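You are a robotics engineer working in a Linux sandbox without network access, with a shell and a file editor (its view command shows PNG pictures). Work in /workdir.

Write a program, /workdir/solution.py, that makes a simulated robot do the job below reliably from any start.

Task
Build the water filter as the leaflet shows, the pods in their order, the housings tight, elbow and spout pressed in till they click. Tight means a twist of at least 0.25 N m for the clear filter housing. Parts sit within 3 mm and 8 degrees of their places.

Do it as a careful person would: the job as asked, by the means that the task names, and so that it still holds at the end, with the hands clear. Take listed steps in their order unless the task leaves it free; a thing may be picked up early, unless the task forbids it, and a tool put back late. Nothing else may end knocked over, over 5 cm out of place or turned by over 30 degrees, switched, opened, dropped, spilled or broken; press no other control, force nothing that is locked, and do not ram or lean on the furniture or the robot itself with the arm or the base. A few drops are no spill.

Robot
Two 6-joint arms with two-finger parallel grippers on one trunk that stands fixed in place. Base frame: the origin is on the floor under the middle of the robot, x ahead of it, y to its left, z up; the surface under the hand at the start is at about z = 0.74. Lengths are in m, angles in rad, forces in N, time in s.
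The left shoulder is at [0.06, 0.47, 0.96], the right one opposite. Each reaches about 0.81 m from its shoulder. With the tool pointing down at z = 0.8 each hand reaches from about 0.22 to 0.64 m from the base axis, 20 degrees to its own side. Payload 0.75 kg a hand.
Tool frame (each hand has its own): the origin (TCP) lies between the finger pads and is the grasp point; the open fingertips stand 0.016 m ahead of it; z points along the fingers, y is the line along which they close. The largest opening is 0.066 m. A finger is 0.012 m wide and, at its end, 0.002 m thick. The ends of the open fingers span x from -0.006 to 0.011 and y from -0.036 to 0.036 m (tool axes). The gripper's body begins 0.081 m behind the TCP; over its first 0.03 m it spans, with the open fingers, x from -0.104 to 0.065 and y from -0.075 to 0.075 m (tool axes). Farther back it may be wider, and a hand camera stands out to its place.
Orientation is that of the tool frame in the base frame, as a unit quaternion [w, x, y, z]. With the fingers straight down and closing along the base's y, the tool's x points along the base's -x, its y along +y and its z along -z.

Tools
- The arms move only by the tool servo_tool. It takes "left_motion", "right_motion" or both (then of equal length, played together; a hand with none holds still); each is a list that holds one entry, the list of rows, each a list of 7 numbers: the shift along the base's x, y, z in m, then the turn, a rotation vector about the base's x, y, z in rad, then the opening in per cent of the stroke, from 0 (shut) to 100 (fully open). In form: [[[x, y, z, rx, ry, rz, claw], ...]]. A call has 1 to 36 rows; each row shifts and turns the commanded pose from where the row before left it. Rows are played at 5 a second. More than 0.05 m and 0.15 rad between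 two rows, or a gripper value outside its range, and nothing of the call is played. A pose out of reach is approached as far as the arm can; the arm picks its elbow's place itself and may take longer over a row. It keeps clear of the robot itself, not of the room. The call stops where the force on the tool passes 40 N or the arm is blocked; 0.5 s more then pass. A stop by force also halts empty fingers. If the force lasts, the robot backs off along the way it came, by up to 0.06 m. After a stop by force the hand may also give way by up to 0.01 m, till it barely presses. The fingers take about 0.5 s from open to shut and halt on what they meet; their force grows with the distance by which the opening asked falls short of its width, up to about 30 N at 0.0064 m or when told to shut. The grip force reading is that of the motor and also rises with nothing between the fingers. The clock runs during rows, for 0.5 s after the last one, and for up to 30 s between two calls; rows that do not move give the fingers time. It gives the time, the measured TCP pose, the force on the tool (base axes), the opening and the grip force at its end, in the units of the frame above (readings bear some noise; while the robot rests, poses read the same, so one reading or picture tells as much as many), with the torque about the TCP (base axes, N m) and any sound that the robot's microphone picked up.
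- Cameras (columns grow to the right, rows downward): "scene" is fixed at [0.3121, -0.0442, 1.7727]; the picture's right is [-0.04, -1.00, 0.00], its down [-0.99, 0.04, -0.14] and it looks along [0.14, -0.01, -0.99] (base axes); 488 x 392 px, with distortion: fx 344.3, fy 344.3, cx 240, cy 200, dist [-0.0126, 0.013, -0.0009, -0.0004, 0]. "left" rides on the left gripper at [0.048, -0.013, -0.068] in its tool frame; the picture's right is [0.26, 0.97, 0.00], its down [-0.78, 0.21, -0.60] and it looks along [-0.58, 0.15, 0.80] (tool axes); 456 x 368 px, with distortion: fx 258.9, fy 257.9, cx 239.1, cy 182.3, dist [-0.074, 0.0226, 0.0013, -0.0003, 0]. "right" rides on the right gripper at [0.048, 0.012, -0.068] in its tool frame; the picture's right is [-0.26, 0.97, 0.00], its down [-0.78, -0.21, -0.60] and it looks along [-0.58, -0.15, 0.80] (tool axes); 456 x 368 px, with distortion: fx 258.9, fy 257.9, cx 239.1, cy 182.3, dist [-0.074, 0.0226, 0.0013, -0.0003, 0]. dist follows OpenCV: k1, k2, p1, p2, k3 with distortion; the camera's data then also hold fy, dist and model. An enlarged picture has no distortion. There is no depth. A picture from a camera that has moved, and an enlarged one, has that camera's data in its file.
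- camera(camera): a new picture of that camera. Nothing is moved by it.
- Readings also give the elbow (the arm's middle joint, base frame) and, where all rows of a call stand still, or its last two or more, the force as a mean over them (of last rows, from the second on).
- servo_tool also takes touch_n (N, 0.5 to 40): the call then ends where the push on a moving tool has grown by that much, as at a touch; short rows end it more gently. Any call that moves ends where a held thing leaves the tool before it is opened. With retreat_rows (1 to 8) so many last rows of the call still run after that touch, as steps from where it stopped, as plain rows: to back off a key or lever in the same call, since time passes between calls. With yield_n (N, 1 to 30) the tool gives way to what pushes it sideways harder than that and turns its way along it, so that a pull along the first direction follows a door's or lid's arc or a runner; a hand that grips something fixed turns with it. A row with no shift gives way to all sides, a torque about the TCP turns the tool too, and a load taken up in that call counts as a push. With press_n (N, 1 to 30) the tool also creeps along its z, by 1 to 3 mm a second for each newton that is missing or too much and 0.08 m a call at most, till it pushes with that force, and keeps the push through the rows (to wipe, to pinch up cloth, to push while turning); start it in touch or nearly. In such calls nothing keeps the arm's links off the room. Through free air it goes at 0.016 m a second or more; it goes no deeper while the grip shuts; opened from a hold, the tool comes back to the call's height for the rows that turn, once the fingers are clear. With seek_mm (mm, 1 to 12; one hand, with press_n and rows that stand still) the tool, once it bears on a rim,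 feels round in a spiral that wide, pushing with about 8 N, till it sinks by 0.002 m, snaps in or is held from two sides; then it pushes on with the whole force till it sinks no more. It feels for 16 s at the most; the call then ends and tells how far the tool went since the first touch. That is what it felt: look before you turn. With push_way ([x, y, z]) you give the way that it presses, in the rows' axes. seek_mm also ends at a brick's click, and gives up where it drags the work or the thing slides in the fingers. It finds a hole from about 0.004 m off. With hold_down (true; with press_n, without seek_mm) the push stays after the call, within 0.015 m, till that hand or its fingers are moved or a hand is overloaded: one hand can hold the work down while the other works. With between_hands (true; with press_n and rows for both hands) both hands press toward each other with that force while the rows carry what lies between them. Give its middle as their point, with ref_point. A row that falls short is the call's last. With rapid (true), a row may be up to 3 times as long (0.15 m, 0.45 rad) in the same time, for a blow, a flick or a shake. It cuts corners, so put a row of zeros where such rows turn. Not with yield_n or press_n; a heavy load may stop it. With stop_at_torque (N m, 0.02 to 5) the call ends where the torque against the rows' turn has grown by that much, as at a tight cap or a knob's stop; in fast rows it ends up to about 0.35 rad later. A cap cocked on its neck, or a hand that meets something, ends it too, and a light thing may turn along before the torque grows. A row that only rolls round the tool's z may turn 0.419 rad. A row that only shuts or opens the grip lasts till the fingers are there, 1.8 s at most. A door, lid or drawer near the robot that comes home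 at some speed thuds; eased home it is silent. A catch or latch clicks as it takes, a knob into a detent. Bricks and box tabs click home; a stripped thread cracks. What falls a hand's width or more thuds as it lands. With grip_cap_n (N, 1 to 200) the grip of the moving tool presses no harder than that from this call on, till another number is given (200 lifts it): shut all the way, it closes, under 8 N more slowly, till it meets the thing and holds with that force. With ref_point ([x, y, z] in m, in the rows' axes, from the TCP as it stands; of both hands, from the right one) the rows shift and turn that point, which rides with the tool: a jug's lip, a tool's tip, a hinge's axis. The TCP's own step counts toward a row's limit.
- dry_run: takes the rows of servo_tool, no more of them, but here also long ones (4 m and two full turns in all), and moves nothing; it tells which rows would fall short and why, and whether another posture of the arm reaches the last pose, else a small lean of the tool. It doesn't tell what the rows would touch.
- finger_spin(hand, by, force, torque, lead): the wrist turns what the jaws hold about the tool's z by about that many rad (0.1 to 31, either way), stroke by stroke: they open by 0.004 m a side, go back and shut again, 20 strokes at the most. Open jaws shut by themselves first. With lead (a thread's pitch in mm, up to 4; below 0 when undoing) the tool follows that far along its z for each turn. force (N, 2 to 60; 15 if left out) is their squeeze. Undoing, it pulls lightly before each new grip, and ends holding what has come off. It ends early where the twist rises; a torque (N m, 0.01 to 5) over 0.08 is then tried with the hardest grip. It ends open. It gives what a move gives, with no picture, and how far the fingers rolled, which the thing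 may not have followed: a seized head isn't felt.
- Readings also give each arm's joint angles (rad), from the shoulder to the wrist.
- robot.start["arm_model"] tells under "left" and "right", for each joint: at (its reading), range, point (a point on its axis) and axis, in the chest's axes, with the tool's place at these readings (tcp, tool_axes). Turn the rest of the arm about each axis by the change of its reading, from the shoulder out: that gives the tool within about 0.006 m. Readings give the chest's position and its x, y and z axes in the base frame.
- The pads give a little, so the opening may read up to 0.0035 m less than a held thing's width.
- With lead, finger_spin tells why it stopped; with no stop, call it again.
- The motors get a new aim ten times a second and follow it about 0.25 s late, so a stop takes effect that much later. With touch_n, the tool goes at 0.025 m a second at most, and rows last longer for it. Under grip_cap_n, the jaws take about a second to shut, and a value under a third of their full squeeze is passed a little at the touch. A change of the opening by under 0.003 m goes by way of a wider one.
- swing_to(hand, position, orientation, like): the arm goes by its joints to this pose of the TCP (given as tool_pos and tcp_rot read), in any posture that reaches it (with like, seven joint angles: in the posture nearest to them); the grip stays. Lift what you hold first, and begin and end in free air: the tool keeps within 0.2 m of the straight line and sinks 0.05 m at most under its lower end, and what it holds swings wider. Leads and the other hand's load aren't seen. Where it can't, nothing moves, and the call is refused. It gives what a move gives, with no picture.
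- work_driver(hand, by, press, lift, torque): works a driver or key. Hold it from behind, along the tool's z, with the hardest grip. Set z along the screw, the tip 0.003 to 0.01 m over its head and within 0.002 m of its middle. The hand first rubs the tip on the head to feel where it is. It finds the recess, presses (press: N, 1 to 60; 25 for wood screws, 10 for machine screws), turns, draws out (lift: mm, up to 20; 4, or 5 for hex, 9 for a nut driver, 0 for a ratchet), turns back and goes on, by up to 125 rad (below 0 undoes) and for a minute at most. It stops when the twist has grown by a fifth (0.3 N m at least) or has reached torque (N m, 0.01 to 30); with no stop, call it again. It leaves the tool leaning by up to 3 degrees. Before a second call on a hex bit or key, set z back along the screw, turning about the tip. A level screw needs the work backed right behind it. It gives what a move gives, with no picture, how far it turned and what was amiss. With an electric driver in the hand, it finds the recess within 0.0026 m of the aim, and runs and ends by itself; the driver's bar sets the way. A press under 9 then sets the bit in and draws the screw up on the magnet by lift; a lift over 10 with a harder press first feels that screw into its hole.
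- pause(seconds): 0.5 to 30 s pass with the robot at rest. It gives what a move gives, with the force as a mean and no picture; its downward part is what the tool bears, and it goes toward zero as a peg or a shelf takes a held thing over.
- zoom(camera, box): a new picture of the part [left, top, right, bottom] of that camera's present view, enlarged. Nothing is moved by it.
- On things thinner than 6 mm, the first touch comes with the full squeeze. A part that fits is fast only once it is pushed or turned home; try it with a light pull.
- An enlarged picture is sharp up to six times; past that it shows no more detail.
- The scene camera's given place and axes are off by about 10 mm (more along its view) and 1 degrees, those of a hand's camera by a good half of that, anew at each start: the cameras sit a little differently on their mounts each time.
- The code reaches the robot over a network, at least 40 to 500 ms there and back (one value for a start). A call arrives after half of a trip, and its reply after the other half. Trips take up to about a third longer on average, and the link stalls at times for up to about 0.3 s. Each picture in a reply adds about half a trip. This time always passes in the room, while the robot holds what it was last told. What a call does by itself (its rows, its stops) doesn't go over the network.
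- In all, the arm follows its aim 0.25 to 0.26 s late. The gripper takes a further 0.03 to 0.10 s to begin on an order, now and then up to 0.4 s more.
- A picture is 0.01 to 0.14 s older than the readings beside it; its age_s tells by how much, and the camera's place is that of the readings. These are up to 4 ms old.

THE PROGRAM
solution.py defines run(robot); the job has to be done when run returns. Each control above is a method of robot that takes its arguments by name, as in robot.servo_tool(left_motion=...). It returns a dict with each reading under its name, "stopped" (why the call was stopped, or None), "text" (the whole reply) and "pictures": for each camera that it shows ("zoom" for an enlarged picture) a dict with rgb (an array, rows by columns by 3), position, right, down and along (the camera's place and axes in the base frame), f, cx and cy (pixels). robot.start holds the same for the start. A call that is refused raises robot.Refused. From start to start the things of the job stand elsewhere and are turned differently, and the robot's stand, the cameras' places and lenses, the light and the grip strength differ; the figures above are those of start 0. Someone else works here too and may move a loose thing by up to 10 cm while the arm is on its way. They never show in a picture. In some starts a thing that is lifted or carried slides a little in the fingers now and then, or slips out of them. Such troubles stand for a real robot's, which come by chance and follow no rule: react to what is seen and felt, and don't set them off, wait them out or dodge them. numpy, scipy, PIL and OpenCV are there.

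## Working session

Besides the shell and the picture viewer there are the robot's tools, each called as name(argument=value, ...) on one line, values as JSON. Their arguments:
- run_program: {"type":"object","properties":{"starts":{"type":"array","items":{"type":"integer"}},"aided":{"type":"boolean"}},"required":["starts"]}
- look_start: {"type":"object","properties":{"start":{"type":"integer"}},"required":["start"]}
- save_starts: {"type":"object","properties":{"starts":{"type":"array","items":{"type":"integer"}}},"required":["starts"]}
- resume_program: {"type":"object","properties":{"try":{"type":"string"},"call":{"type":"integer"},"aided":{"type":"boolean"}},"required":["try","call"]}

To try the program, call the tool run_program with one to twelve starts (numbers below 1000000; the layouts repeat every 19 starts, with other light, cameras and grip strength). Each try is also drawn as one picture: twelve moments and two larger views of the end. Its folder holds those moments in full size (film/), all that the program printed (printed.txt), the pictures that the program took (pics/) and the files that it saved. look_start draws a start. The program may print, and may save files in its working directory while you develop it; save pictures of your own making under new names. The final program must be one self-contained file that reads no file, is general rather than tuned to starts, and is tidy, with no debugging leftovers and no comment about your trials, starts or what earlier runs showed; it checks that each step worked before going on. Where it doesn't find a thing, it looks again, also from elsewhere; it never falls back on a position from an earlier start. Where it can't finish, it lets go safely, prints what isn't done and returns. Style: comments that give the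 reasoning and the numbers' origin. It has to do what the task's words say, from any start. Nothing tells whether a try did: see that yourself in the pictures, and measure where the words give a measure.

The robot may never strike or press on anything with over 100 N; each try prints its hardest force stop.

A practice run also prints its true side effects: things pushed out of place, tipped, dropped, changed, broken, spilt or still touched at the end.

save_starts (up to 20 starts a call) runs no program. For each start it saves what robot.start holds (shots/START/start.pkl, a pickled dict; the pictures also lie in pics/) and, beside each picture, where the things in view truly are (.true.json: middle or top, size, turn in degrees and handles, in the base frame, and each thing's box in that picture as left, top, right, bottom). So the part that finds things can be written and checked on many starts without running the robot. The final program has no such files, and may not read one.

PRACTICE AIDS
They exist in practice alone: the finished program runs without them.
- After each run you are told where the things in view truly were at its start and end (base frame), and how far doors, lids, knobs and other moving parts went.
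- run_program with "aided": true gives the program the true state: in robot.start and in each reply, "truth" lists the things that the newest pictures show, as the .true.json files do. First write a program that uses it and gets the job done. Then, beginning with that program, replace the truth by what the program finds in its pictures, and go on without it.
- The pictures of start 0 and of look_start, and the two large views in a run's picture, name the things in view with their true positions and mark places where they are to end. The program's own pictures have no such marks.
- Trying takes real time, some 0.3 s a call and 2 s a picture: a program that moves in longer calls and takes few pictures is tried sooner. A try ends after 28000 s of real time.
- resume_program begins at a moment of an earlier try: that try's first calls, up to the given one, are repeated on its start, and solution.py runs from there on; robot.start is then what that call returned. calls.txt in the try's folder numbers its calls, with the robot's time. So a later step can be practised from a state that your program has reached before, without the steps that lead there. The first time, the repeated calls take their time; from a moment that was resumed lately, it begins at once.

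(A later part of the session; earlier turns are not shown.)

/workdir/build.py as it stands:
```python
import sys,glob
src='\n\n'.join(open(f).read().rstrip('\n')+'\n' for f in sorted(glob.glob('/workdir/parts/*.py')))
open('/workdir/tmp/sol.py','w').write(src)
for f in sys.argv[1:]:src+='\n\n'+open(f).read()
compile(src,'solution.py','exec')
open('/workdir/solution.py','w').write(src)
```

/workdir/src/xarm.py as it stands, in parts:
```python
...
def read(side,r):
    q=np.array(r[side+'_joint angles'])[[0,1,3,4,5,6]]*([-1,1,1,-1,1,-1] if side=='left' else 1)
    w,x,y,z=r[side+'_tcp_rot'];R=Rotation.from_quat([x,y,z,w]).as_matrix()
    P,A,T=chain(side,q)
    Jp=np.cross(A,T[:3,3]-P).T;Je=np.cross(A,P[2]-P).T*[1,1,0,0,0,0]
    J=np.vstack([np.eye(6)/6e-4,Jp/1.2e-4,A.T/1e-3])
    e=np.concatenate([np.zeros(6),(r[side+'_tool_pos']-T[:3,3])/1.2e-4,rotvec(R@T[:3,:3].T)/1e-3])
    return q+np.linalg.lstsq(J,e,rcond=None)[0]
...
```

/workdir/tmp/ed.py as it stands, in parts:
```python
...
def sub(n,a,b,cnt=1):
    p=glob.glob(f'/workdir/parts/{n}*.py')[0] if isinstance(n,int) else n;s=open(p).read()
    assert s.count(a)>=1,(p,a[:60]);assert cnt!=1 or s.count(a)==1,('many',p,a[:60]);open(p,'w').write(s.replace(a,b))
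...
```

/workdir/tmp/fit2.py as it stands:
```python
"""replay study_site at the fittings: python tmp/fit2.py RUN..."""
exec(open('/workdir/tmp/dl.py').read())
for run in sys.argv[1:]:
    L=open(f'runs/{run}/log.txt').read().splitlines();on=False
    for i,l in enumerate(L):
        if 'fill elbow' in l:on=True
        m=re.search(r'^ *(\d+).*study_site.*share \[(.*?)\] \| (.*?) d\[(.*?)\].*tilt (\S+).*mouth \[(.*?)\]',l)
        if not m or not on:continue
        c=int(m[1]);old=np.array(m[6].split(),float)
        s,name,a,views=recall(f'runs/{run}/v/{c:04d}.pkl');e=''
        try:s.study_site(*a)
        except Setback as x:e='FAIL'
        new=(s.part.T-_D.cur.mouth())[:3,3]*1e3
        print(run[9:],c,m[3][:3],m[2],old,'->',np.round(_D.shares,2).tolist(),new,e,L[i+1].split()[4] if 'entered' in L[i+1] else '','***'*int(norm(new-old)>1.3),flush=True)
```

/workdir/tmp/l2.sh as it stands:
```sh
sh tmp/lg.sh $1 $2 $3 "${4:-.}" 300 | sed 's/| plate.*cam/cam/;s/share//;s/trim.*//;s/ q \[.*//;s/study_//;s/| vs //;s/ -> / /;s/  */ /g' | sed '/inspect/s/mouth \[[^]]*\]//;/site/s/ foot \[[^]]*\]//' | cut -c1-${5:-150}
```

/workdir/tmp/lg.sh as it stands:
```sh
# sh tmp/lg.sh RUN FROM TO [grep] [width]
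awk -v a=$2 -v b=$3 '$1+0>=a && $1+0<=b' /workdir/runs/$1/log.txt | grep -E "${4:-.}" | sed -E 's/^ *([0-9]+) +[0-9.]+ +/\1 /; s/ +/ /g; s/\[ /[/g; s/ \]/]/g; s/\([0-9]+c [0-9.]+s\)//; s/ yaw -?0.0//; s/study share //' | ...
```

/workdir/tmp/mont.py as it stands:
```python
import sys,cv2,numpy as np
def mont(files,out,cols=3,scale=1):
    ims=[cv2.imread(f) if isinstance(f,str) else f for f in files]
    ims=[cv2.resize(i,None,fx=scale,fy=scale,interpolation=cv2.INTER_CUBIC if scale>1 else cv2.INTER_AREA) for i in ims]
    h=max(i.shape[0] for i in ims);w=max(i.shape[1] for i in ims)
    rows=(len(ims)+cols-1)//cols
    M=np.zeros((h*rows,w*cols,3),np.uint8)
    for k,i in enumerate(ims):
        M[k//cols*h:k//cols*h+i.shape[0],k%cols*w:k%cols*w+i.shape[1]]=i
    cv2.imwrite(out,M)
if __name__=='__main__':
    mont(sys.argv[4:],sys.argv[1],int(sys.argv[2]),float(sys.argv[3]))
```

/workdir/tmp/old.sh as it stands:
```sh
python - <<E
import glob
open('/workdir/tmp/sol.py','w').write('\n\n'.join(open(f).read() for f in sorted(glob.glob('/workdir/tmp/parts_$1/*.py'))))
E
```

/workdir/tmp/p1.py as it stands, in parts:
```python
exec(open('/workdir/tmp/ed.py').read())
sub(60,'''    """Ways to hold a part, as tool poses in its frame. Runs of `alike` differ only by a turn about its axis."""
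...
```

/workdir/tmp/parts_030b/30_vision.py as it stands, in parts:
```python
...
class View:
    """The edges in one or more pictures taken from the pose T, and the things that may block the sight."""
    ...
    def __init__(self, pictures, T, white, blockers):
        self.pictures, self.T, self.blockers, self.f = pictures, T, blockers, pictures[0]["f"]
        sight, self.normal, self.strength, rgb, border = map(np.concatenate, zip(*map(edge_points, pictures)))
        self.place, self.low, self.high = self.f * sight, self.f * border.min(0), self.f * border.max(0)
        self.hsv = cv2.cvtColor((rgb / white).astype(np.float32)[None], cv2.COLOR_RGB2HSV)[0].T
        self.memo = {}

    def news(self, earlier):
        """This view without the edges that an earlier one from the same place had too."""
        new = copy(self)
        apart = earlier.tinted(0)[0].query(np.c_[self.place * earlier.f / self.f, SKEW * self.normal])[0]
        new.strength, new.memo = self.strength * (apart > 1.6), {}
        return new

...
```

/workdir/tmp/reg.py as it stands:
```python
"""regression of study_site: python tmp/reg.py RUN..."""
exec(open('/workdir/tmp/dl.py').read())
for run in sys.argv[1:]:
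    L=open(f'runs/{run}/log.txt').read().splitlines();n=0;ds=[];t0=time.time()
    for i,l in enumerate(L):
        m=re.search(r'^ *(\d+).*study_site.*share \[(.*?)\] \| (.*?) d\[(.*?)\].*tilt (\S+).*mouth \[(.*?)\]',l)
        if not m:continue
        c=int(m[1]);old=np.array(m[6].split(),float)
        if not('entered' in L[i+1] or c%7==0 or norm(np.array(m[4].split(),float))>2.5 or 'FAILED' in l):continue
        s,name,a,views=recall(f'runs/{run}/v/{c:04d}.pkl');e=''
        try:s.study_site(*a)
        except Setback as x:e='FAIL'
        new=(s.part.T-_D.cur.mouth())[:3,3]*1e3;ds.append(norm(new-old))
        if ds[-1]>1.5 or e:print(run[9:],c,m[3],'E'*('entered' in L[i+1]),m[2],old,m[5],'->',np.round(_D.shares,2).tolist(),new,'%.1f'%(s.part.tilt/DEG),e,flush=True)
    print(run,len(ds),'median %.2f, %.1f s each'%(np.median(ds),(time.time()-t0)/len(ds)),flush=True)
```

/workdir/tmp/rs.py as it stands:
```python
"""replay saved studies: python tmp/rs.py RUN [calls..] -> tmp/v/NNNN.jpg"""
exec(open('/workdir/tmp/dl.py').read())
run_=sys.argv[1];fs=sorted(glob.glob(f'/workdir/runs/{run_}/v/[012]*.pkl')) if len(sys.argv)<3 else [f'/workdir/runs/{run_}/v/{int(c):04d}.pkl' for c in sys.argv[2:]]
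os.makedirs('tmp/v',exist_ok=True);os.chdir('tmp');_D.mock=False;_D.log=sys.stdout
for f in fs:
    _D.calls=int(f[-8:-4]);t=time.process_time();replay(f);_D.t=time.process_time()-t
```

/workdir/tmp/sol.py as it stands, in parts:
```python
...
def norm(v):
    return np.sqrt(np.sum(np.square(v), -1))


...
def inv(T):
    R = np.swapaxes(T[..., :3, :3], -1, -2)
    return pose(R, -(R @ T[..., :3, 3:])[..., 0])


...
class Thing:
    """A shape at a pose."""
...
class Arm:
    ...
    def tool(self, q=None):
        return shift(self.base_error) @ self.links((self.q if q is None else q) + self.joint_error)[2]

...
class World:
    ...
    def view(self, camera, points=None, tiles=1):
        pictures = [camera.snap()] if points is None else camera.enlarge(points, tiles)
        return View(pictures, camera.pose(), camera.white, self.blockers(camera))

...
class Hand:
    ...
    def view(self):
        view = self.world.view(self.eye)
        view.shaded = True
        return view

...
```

View /workdir/tmp/a.png

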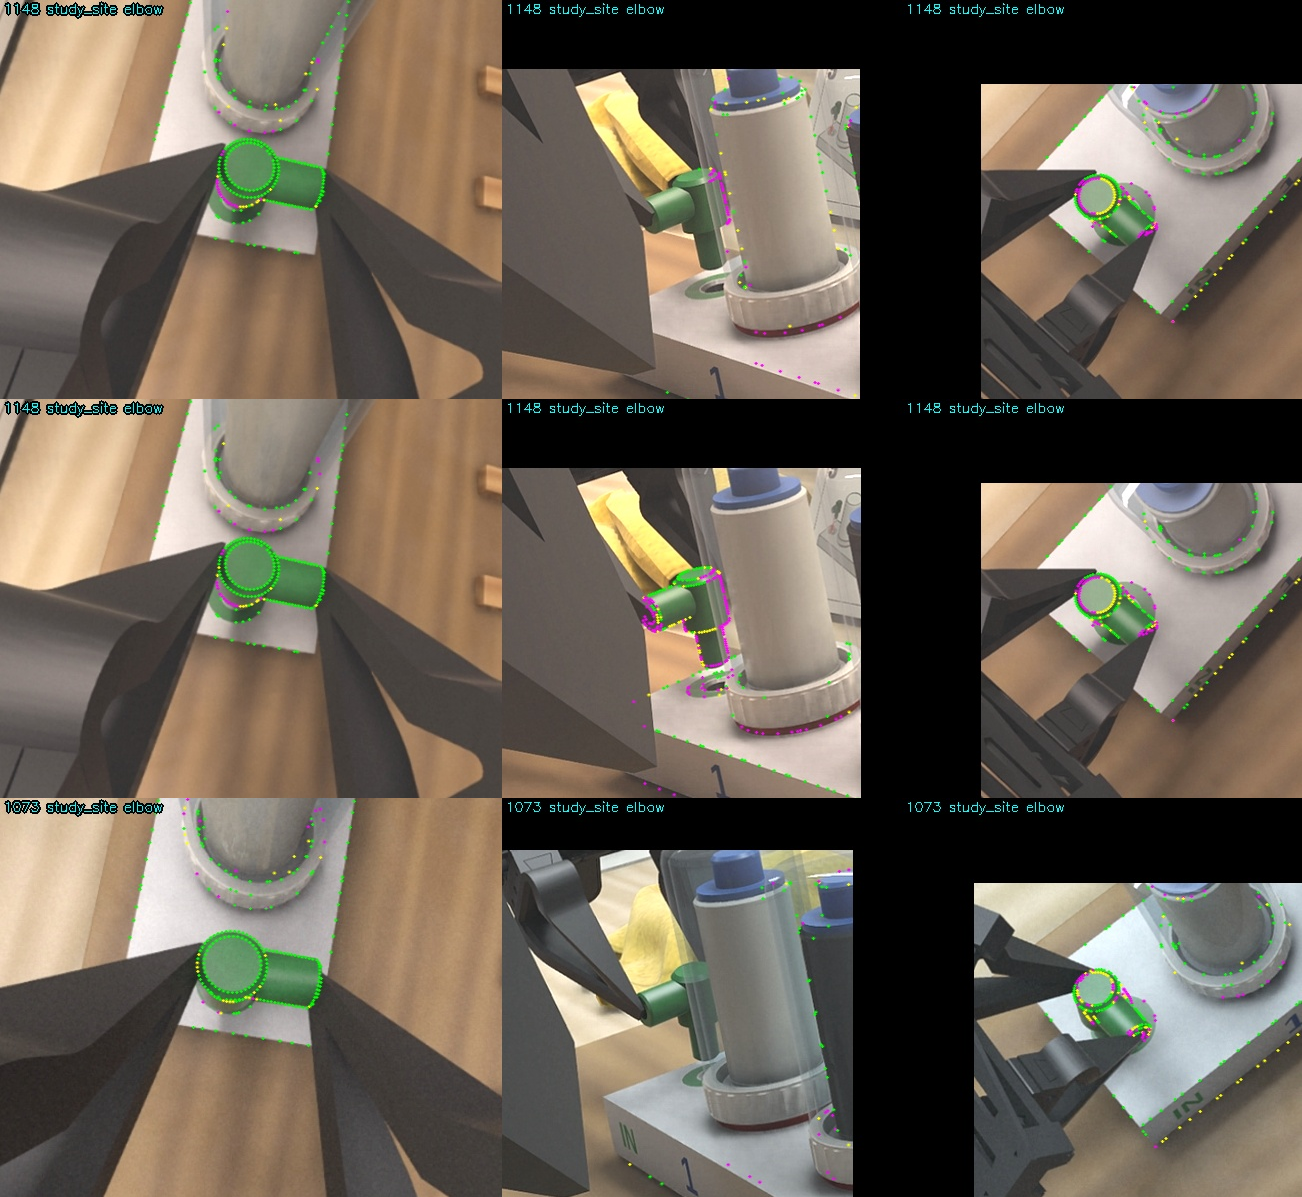

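```bash
cd /workdir && grep -n "blockers" parts/*.py exp/*.py tmp/mock.py tmp/dl.py | grep -v "^exp/dev.py:.*persistent" | cut -c1-200
```

```text
parts/30_vision.py:69:    def __init__(self, pictures, T, white, blockers):
parts/30_vision.py:70:        self.pictures, self.T, self.blockers, self.f = pictures, T, blockers, pictures[0]["f"]
parts/30_vision.py:142:        blockers = {thing, *others, *view.blockers} if others else {thing}
parts/30_vision.py:143:        keep = keep[~view.hidden(apply(thing.T, self.edges[keep, 0]), blockers, thing)]
parts/45_cameras.py:38:        views = [View([picture], None, self.white, blockers) for _, picture, blockers in shots]
parts/50_world.py:43:    def blockers(self, camera):
parts/50_world.py:49:        return View(pictures, camera.pose(), camera.white, self.blockers(camera))
parts/70_hand.py:66:            shots.append((arm.q, self.eye.snap(), world.blockers(self.eye)))
exp/dev.py:40:            if isinstance(o, View): return ('view', [dict(p, rgb=cv2.imencode('.jpg', np.asarray(p['rgb'], np.uint8), [1, 97, cv2.IMWRITE_JPEG_SAMPLING_FACTOR, cv2.IMWRITE_JPEG_SAMPLING_
exp/dev.py:55:def _vinit(s, pictures, T, white, blockers): _vi(s, pictures, T, white, blockers); s.white = white
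```

```bash
cd /workdir && cat > tmp/e.py <<'EOF'
exec(open('/workdir/tmp/ed.py').read())
sub(30,'''        self.hsv = cv2.cvtColor((rgb / white).astype(np.float32)[None], cv2.COLOR_RGB2HSV)[0].T
        self.memo = {}
''','''        self.hsv = cv2.cvtColor((rgb / white).astype(np.float32)[None], cv2.COLOR_RGB2HSV)[0].T
        self.fingers = {thing: inv(T) @ thing.T for thing in blockers if norm(thing.middle - T[:3, 3]) < 0.1}
        self.memo = {}

    def in_the_way(self):
        """A hand's own fingers keep their place in the picture, wherever its camera turns out to be."""
        return [Thing(thing.shape, self.T @ self.fingers[thing]) if thing in self.fingers else thing
                for thing in self.blockers]
''')
sub(30,'''*view.blockers} if others''','''*view.in_the_way()} if others''')
sub(45,'''[View([picture], None, self.white, blockers) for _, picture, blockers in shots]''','''[View([picture], arm.tool(q) @ told, self.white, blockers) for q, picture, blockers in shots]''')
EOF
grep -q in_the_way parts/30_vision.py || python tmp/e.py; python build.py; python tmp/rs.py 030_start42 1148 | cut -c1-220; python tmp/rs.py 030_start47 1073 1097| cut -c1-220; python -c "
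import cv2,numpy as np
cv2.imwrite('tmp/a.png',np.vstack([cv2.imread('tmp/v/%s.jpg'%c) for c in (1148,1073,1097)]))"
(python tmp/reg.py 030_start39 030_start40 030_start42 030_start43 030_start51 > tmp/o1.txt 2>&1 & python tmp/reg.py 030_start44 030_start45 030_start46 030_start47 030_start48 > tmp/o2.txt 2>&1; wait; cat tmp/o1.txt tmp/o2.txt | sed 's/  */ /g')
```

```text
1148    0.0 study_site  share [0.65 0.51] | elbow d[0.1 0.2 0.3] r0.8 tilt 0.7 | plate [ 0.2 -0.  -0.5 -0.4] cam [ 2.3 -1.  -0.4] | vs mouth [ 0.7  0.8 10.7] foot [ 0.7  0.8 28.7] yaw 0.4 
1073    0.0 study_site  share [0.62 0.55] | elbow d[0.1 1.2 1. ] r6.4 tilt 6.4 | plate [-0.6 -0.  -0.1 -5.4] cam [ 1.3  0.5 -0.7] | vs mouth [0.  4.8 7.4] foot [ 0.1  4.8 25.4] yaw 2.4 
1097    1.3 study_site  share [0.62 0.54] | elbow d[0.6 0.9 1.1] r4.8 tilt 4.5 | plate [-0.2 -0.  -0.  -3. ] cam [ 3.2  0.3 -0.6] | vs mouth [2.  2.3 8.3] foot [ 2.1  2.4 26.3] yaw -17.8 
39 264 tube E 0.7 0.57 [ 4.9 1.9 -6.6] 3.2 -> [0.7, 0.72] [ 0.5 -0.5 -5.4] 1.7 
39 317 tube E 0.68 0.58 [ 4.2 1.8 -8. ] 3.2 -> [0.69, 0.73] [-0.6 -0.7 -9.6] 1.8 
030_start39 10 median 0.09, 1.0 s each
40 263 tube E 0.61 0.72 [ 0.1 0.5 -6.5] 0.5 -> [0.61, 0.71] [-0.3 0.4 -8. ] 0.5 
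030_start40 26 median 0.08, 1.3 s each
42 303 tube E 0.66 0.69 [ 0.5 -0.5 -8. ] 0.4 -> [0.66, 0.7] [ 0.3 -0.5 -9.6] 0.4 
030_start42 33 median 0.11, 1.2 s each
43 1189 spout E 0.48 0.58 [ 0. 1.2 -11. ] 1.4 -> [0.68, 0.67] [ -0.5 -0.8 -11.1] 4.1 
030_start43 26 median 0.08, 1.2 s each
51 183 ring 0.33 [ 0.1 1.4 16.8] 0.7 -> [0.72, 0.88] [ 0.8 -4.2 21.2] 13.3 
030_start51 28 median 0.09, 1.0 s each
44 292 tube E 0.63 0.62 [ 1.3 -0.4 -6.5] 0.8 -> [0.64, 0.66] [ 0.7 -0.6 -5.1] 0.2 
44 1150 spout 0.45 0.63 [-1.1 -4.8 12.6] 1.0 -> [0.64, 0.63] [-1.4 -2.7 12.3] 1.9 
030_start44 30 median 0.09, 1.3 s each
45 1204 spout 0.41 0.71 [0.6 0.1 7.4] 0.1 -> [0.67, 0.73] [0.2 3.5 7.6] 0.8 
45 1210 spout E 0.4 0.7 [3.7 1.8 1.3] 1.3 -> [0.68, 0.73] [3.3 5.5 1.6] 2.1 
030_start45 32 median 0.07, 1.2 s each
46 818 housing 0.33 [ -3.8 -0.5 114.2] 0.3 -> [0.34] [ -3.8 -0.5 114.2] 0.3 FAIL
030_start46 30 median 0.08, 1.2 s each
47 263 tube E 0.7 0.77 [ 0.5 -0.2 -5.7] 0.1 -> [0.7, 0.75] [ 0.3 -0.3 -7.9] 0.1 
47 294 tube E 0.66 0.72 [ -0.5 -0.8 -30.2] 0.5 -> [0.65, 0.72] [-0.4 -0.7 -9.4] 0.8 
47 1079 elbow E 0.53 0.4 [ 0.1 -6.8 -6.4] 0.8 -> [0.62, 0.5] [-0. -2.3 -3. ] 6.7 
030_start47 29 median 0.08, 1.2 s each
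030_start48 29 median 0.08, 1.4 s each
```

View /workdir/tmp/a.png

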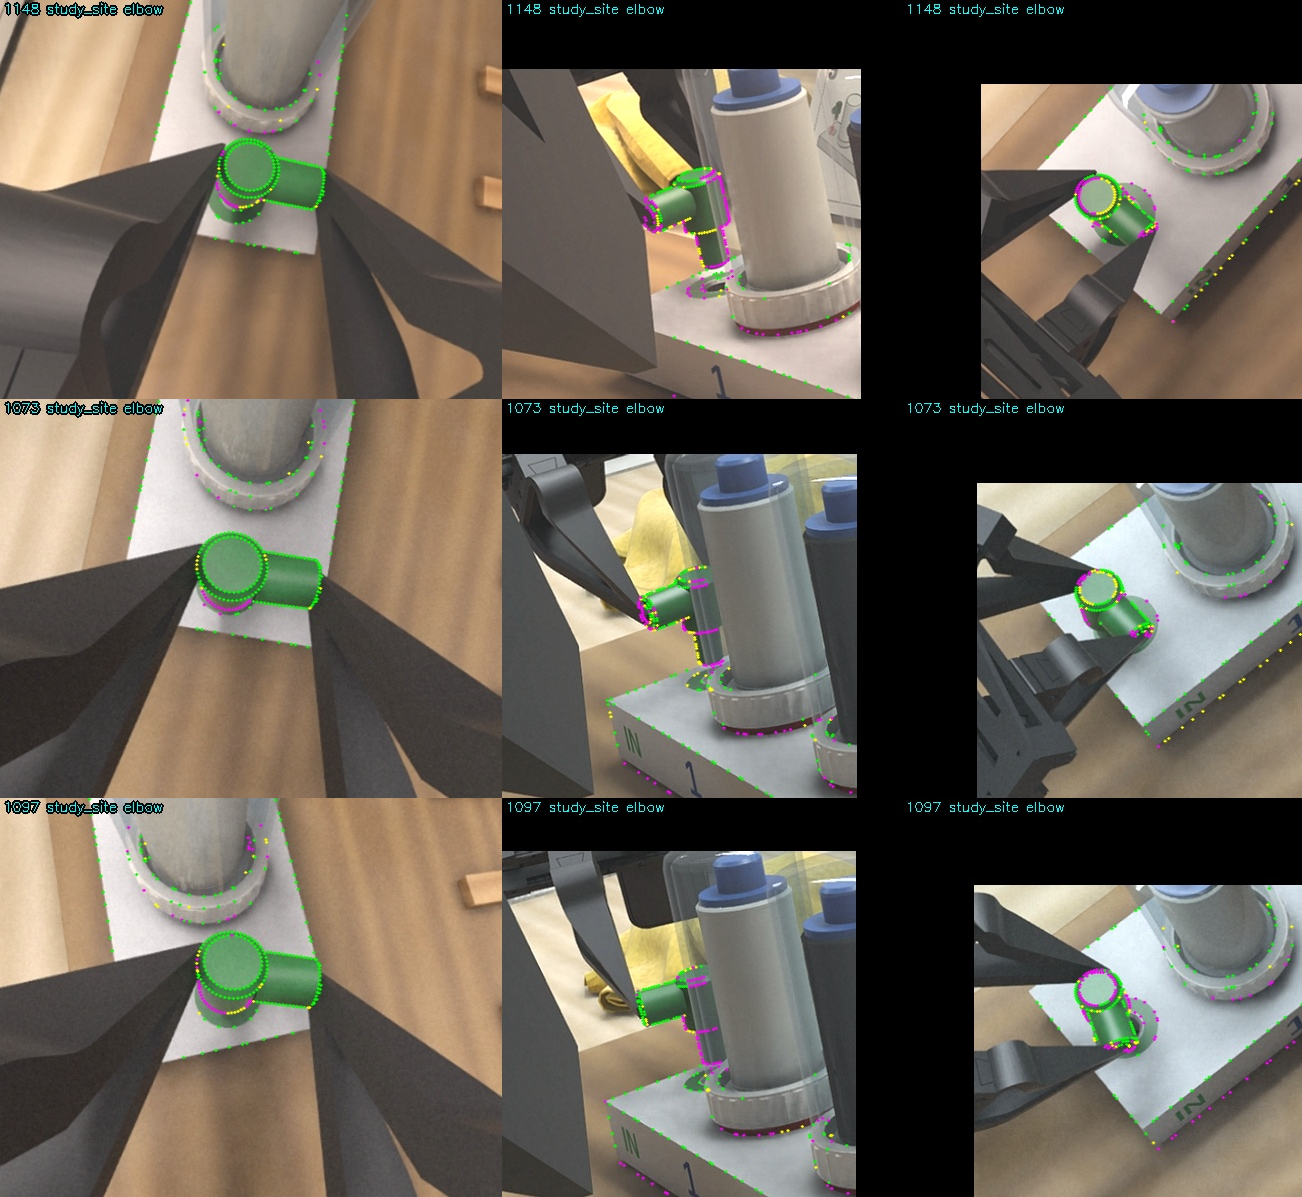

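```bash
cd /workdir; cat runs/030*/log.txt runs/029*/log.txt | grep "study_load.*| housing" | sed -E 's/.*share \[([0-9.]+) *\].*/\1/' | sort -n | head -12 | tr '\n' ' '; echo; cat runs/030*/log.txt runs/029*/log.txt | grep "study_site.*| housing" | sed -E 's/.*share \[([0-9. ]+)\].*/\1/' | awk '{print $NF}' | sort -n | head -20 | tr '\n' ' '; echo; sh tmp/l2.sh 030_start46 795 860 "plan|study|PRINT|sees|set_down|search" 230; python tmp/rs.py 030_start46 818 | cut -c1-200; cp tmp/v/0818.jpg tmp/v/x.jpg; python -c "
import cv2,numpy as np
cv2.imwrite('tmp/a.png',cv2.imread('tmp/v/x.jpg'))"
```

```text
0.33 0.35 0.36 0.45 0.47 0.48 0.49 0.51 0.51 0.54 0.55 0.63 
0.33 0.56 0.57 0.57 0.57 0.57 0.58 0.58 0.58 0.58 0.58 0.59 0.59 0.59 0.6 0.61 0.62 0.62 0.62 0.62 
804 plan left c1.0 [housing@[347. 247. 809.] t0 c0.7 hd-73 tl35 q[-0.4 0.2 2.3 -1. 0.6 1.8]] [housing@[533. 53. 848.] t0 c0.2 hd-39 tl35 q[-0.7 0.7 1.2 0. 0.7 -0.]] True 
809 sees True [0.84] | housing d[0.5 1.8 0.7] r0.2 tilt 0.2 
811 sees True [0.83] | housing d[0.6 1.8 0.7] r0.2 tilt 0.2 
816 load True [0.82] | housing d[1.3 -0.5 -0.4] r0.3 tilt 0.5 
818 load False [0.33] | housing d[0. 0. 0.] r0.0 tilt 0.3 
818 site FAILED [0.33] | housing d[0. 0. 0.] r0.0 tilt 0.3 mouth [-3.8 -0.5 114.2] 
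818 PRINT setback: the housing is not as it was taken
820 load False [0.35] | housing d[0. 0. 0.] r0.0 tilt 0.9 
821 set_down L 
822 load True [0.47] | housing d[2.3 -3.6 -31.2] r3.1 tilt 3.4 
843 search ['housing@[399. -89. 809.] t0']
843 plan left c25.4 [housing@[685. 116. 796.] t55 c3.3 hd-19 tl53 q[-0.5 1.1 0.8 0.5 0.4 -0.9]] [housing@[380. 243. 781.] t91 c9.5 hd-0 tl14 q[-0.6 0.4 2. 0.3 0.6 -0.9]] False 
848 sees True [0.76] | housing d[-0.8 -0.2 1.3] r0.9 tilt 54.2 
850 sees True [0.77] | housing d[-1.1 -0.3 1.] r0.8 tilt 54.3 
855 load True [0.77] | housing d[0.8 -1. -0.2] r0.3 tilt 55.0 
856 set_down L 
857 load True [0.76] | housing d[0.2 0. -0.1] r0.1 tilt 90.2 
 818    0.0 study_load False share [0.34] | housing d[0. 0. 0.] r0.0 tilt 0.3 
 818    0.0 study_site FAILED share [0.34] | housing d[0. 0. 0.] r0.0 tilt 0.3 | plate [0. 0. 0. 0.] cam [-2.1  2.4 -0.6] | vs mouth [ -3.8  -0.5 114.2] foot [ -3.8  -0.5 117.9] yaw 0.0 
the housing is not as it was taken
```

View /workdir/tmp/a.png

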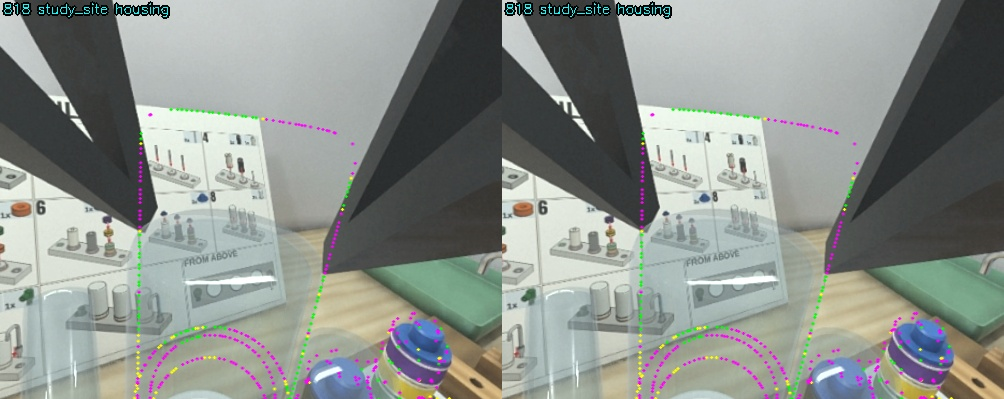

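```bash
cd /workdir && cat tmp/mockall.sh && sh tmp/mockall.sh 2>&1 | cut -c1-200 | tail -40
```

```text
cd /workdir; for s in ${@:-0 1 2 3 4 5 6 7 8 9 10 11 12 13 14 15 16 17 18}; do [ -f tmp/mock/ck$s.pkl ] && echo $s; done | xargs -P2 -I{} sh -c 'python tmp/mock.py tmp/mock/ck{}.pkl {} 2>&1 | cut -c1-110 | uniq | tail -4 | sed "s/^/[{}] /"'
Still running in the background as job /tmp/bash_jobs.1000/2fc55766a810 (pid 7205).
```

```bash
cd /workdir && cat /tmp/bash_jobs.1000/2fc55766a810/stdout | tail -30; df -h /workdir | tail -1; du -sh runs
```

```text
cd /workdir; for s in ${@:-0 1 2 3 4 5 6 7 8 9 10 11 12 13 14 15 16 17 18}; do [ -f tmp/mock/ck$s.pkl ] && echo $s; done | xargs -P2 -I{} sh -c 'python tmp/mock.py tmp/mock/ck{}.pkl {} 2>&1 | cut -c1-110 | uniq | tail -4 | sed "s/^/[{}] /"'
[0] 0 20 seats 4 relays 477 calls 1282 s sim, 68 s cpu 166 MB
[1] 1 20 seats 4 relays 478 calls 1278 s sim, 78 s cpu 166 MB
[2] 2 20 seats 2 relays 448 calls 1223 s sim, 54 s cpu 171 MB
[3] 3 20 seats 1 relays 438 calls 1174 s sim, 62 s cpu 168 MB
[4] 4 20 seats 2 relays 484 calls 1283 s sim, 52 s cpu 166 MB
[5] 5 20 seats 4 relays 503 calls 1304 s sim, 61 s cpu 167 MB
[6] 6 20 seats 3 relays 465 calls 1234 s sim, 66 s cpu 167 MB
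[8] 8 20 seats 2 relays 445 calls 1205 s sim, 55 s cpu 165 MB
[7] 7 20 seats 4 relays 486 calls 1330 s sim, 90 s cpu 168 MB
[9] 9 20 seats 3 relays 460 calls 1250 s sim, 55 s cpu 169 MB
[10] 10 20 seats 2 relays 447 calls 1194 s sim, 63 s cpu 168 MB
[11] 11 20 seats 3 relays 457 calls 1218 s sim, 60 s cpu 166 MB
[12] 12 20 seats 2 relays 445 calls 1213 s sim, 65 s cpu 174 MB
[14] 14 20 seats 2 relays 481 calls 1245 s sim, 45 s cpu 169 MB
[13] 13 20 seats 2 relays 453 calls 1250 s sim, 65 s cpu 173 MB
[15] 15 20 seats 1 relays 446 calls 1195 s sim, 52 s cpu 166 MB
[16] 16 20 seats 3 relays 463 calls 1262 s sim, 79 s cpu 168 MB
[17] 17 20 seats 5 relays 459 calls 1228 s sim, 73 s cpu 172 MB
[18] 18 20 seats 3 relays 447 calls 1182 s sim, 42 s cpu 169 MB
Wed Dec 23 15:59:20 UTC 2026
/dev/vda        252G   18G   64G  22% /
16G	runs
```

```bash
cd /workdir && ls runs | tail -2 && cat tmp/cfg.json && rm -rf tmp/parts_031 tmp/halt && cp -r parts tmp/parts_031 && python build.py exp/dev.py; free -m | head -2
```

```text
030_start48
030_start51
{"keep":1,"tries":4,"minutes":130}
               total        used        free      shared  buff/cache   available
Mem:            3984         378        3600          13         257        3605
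```

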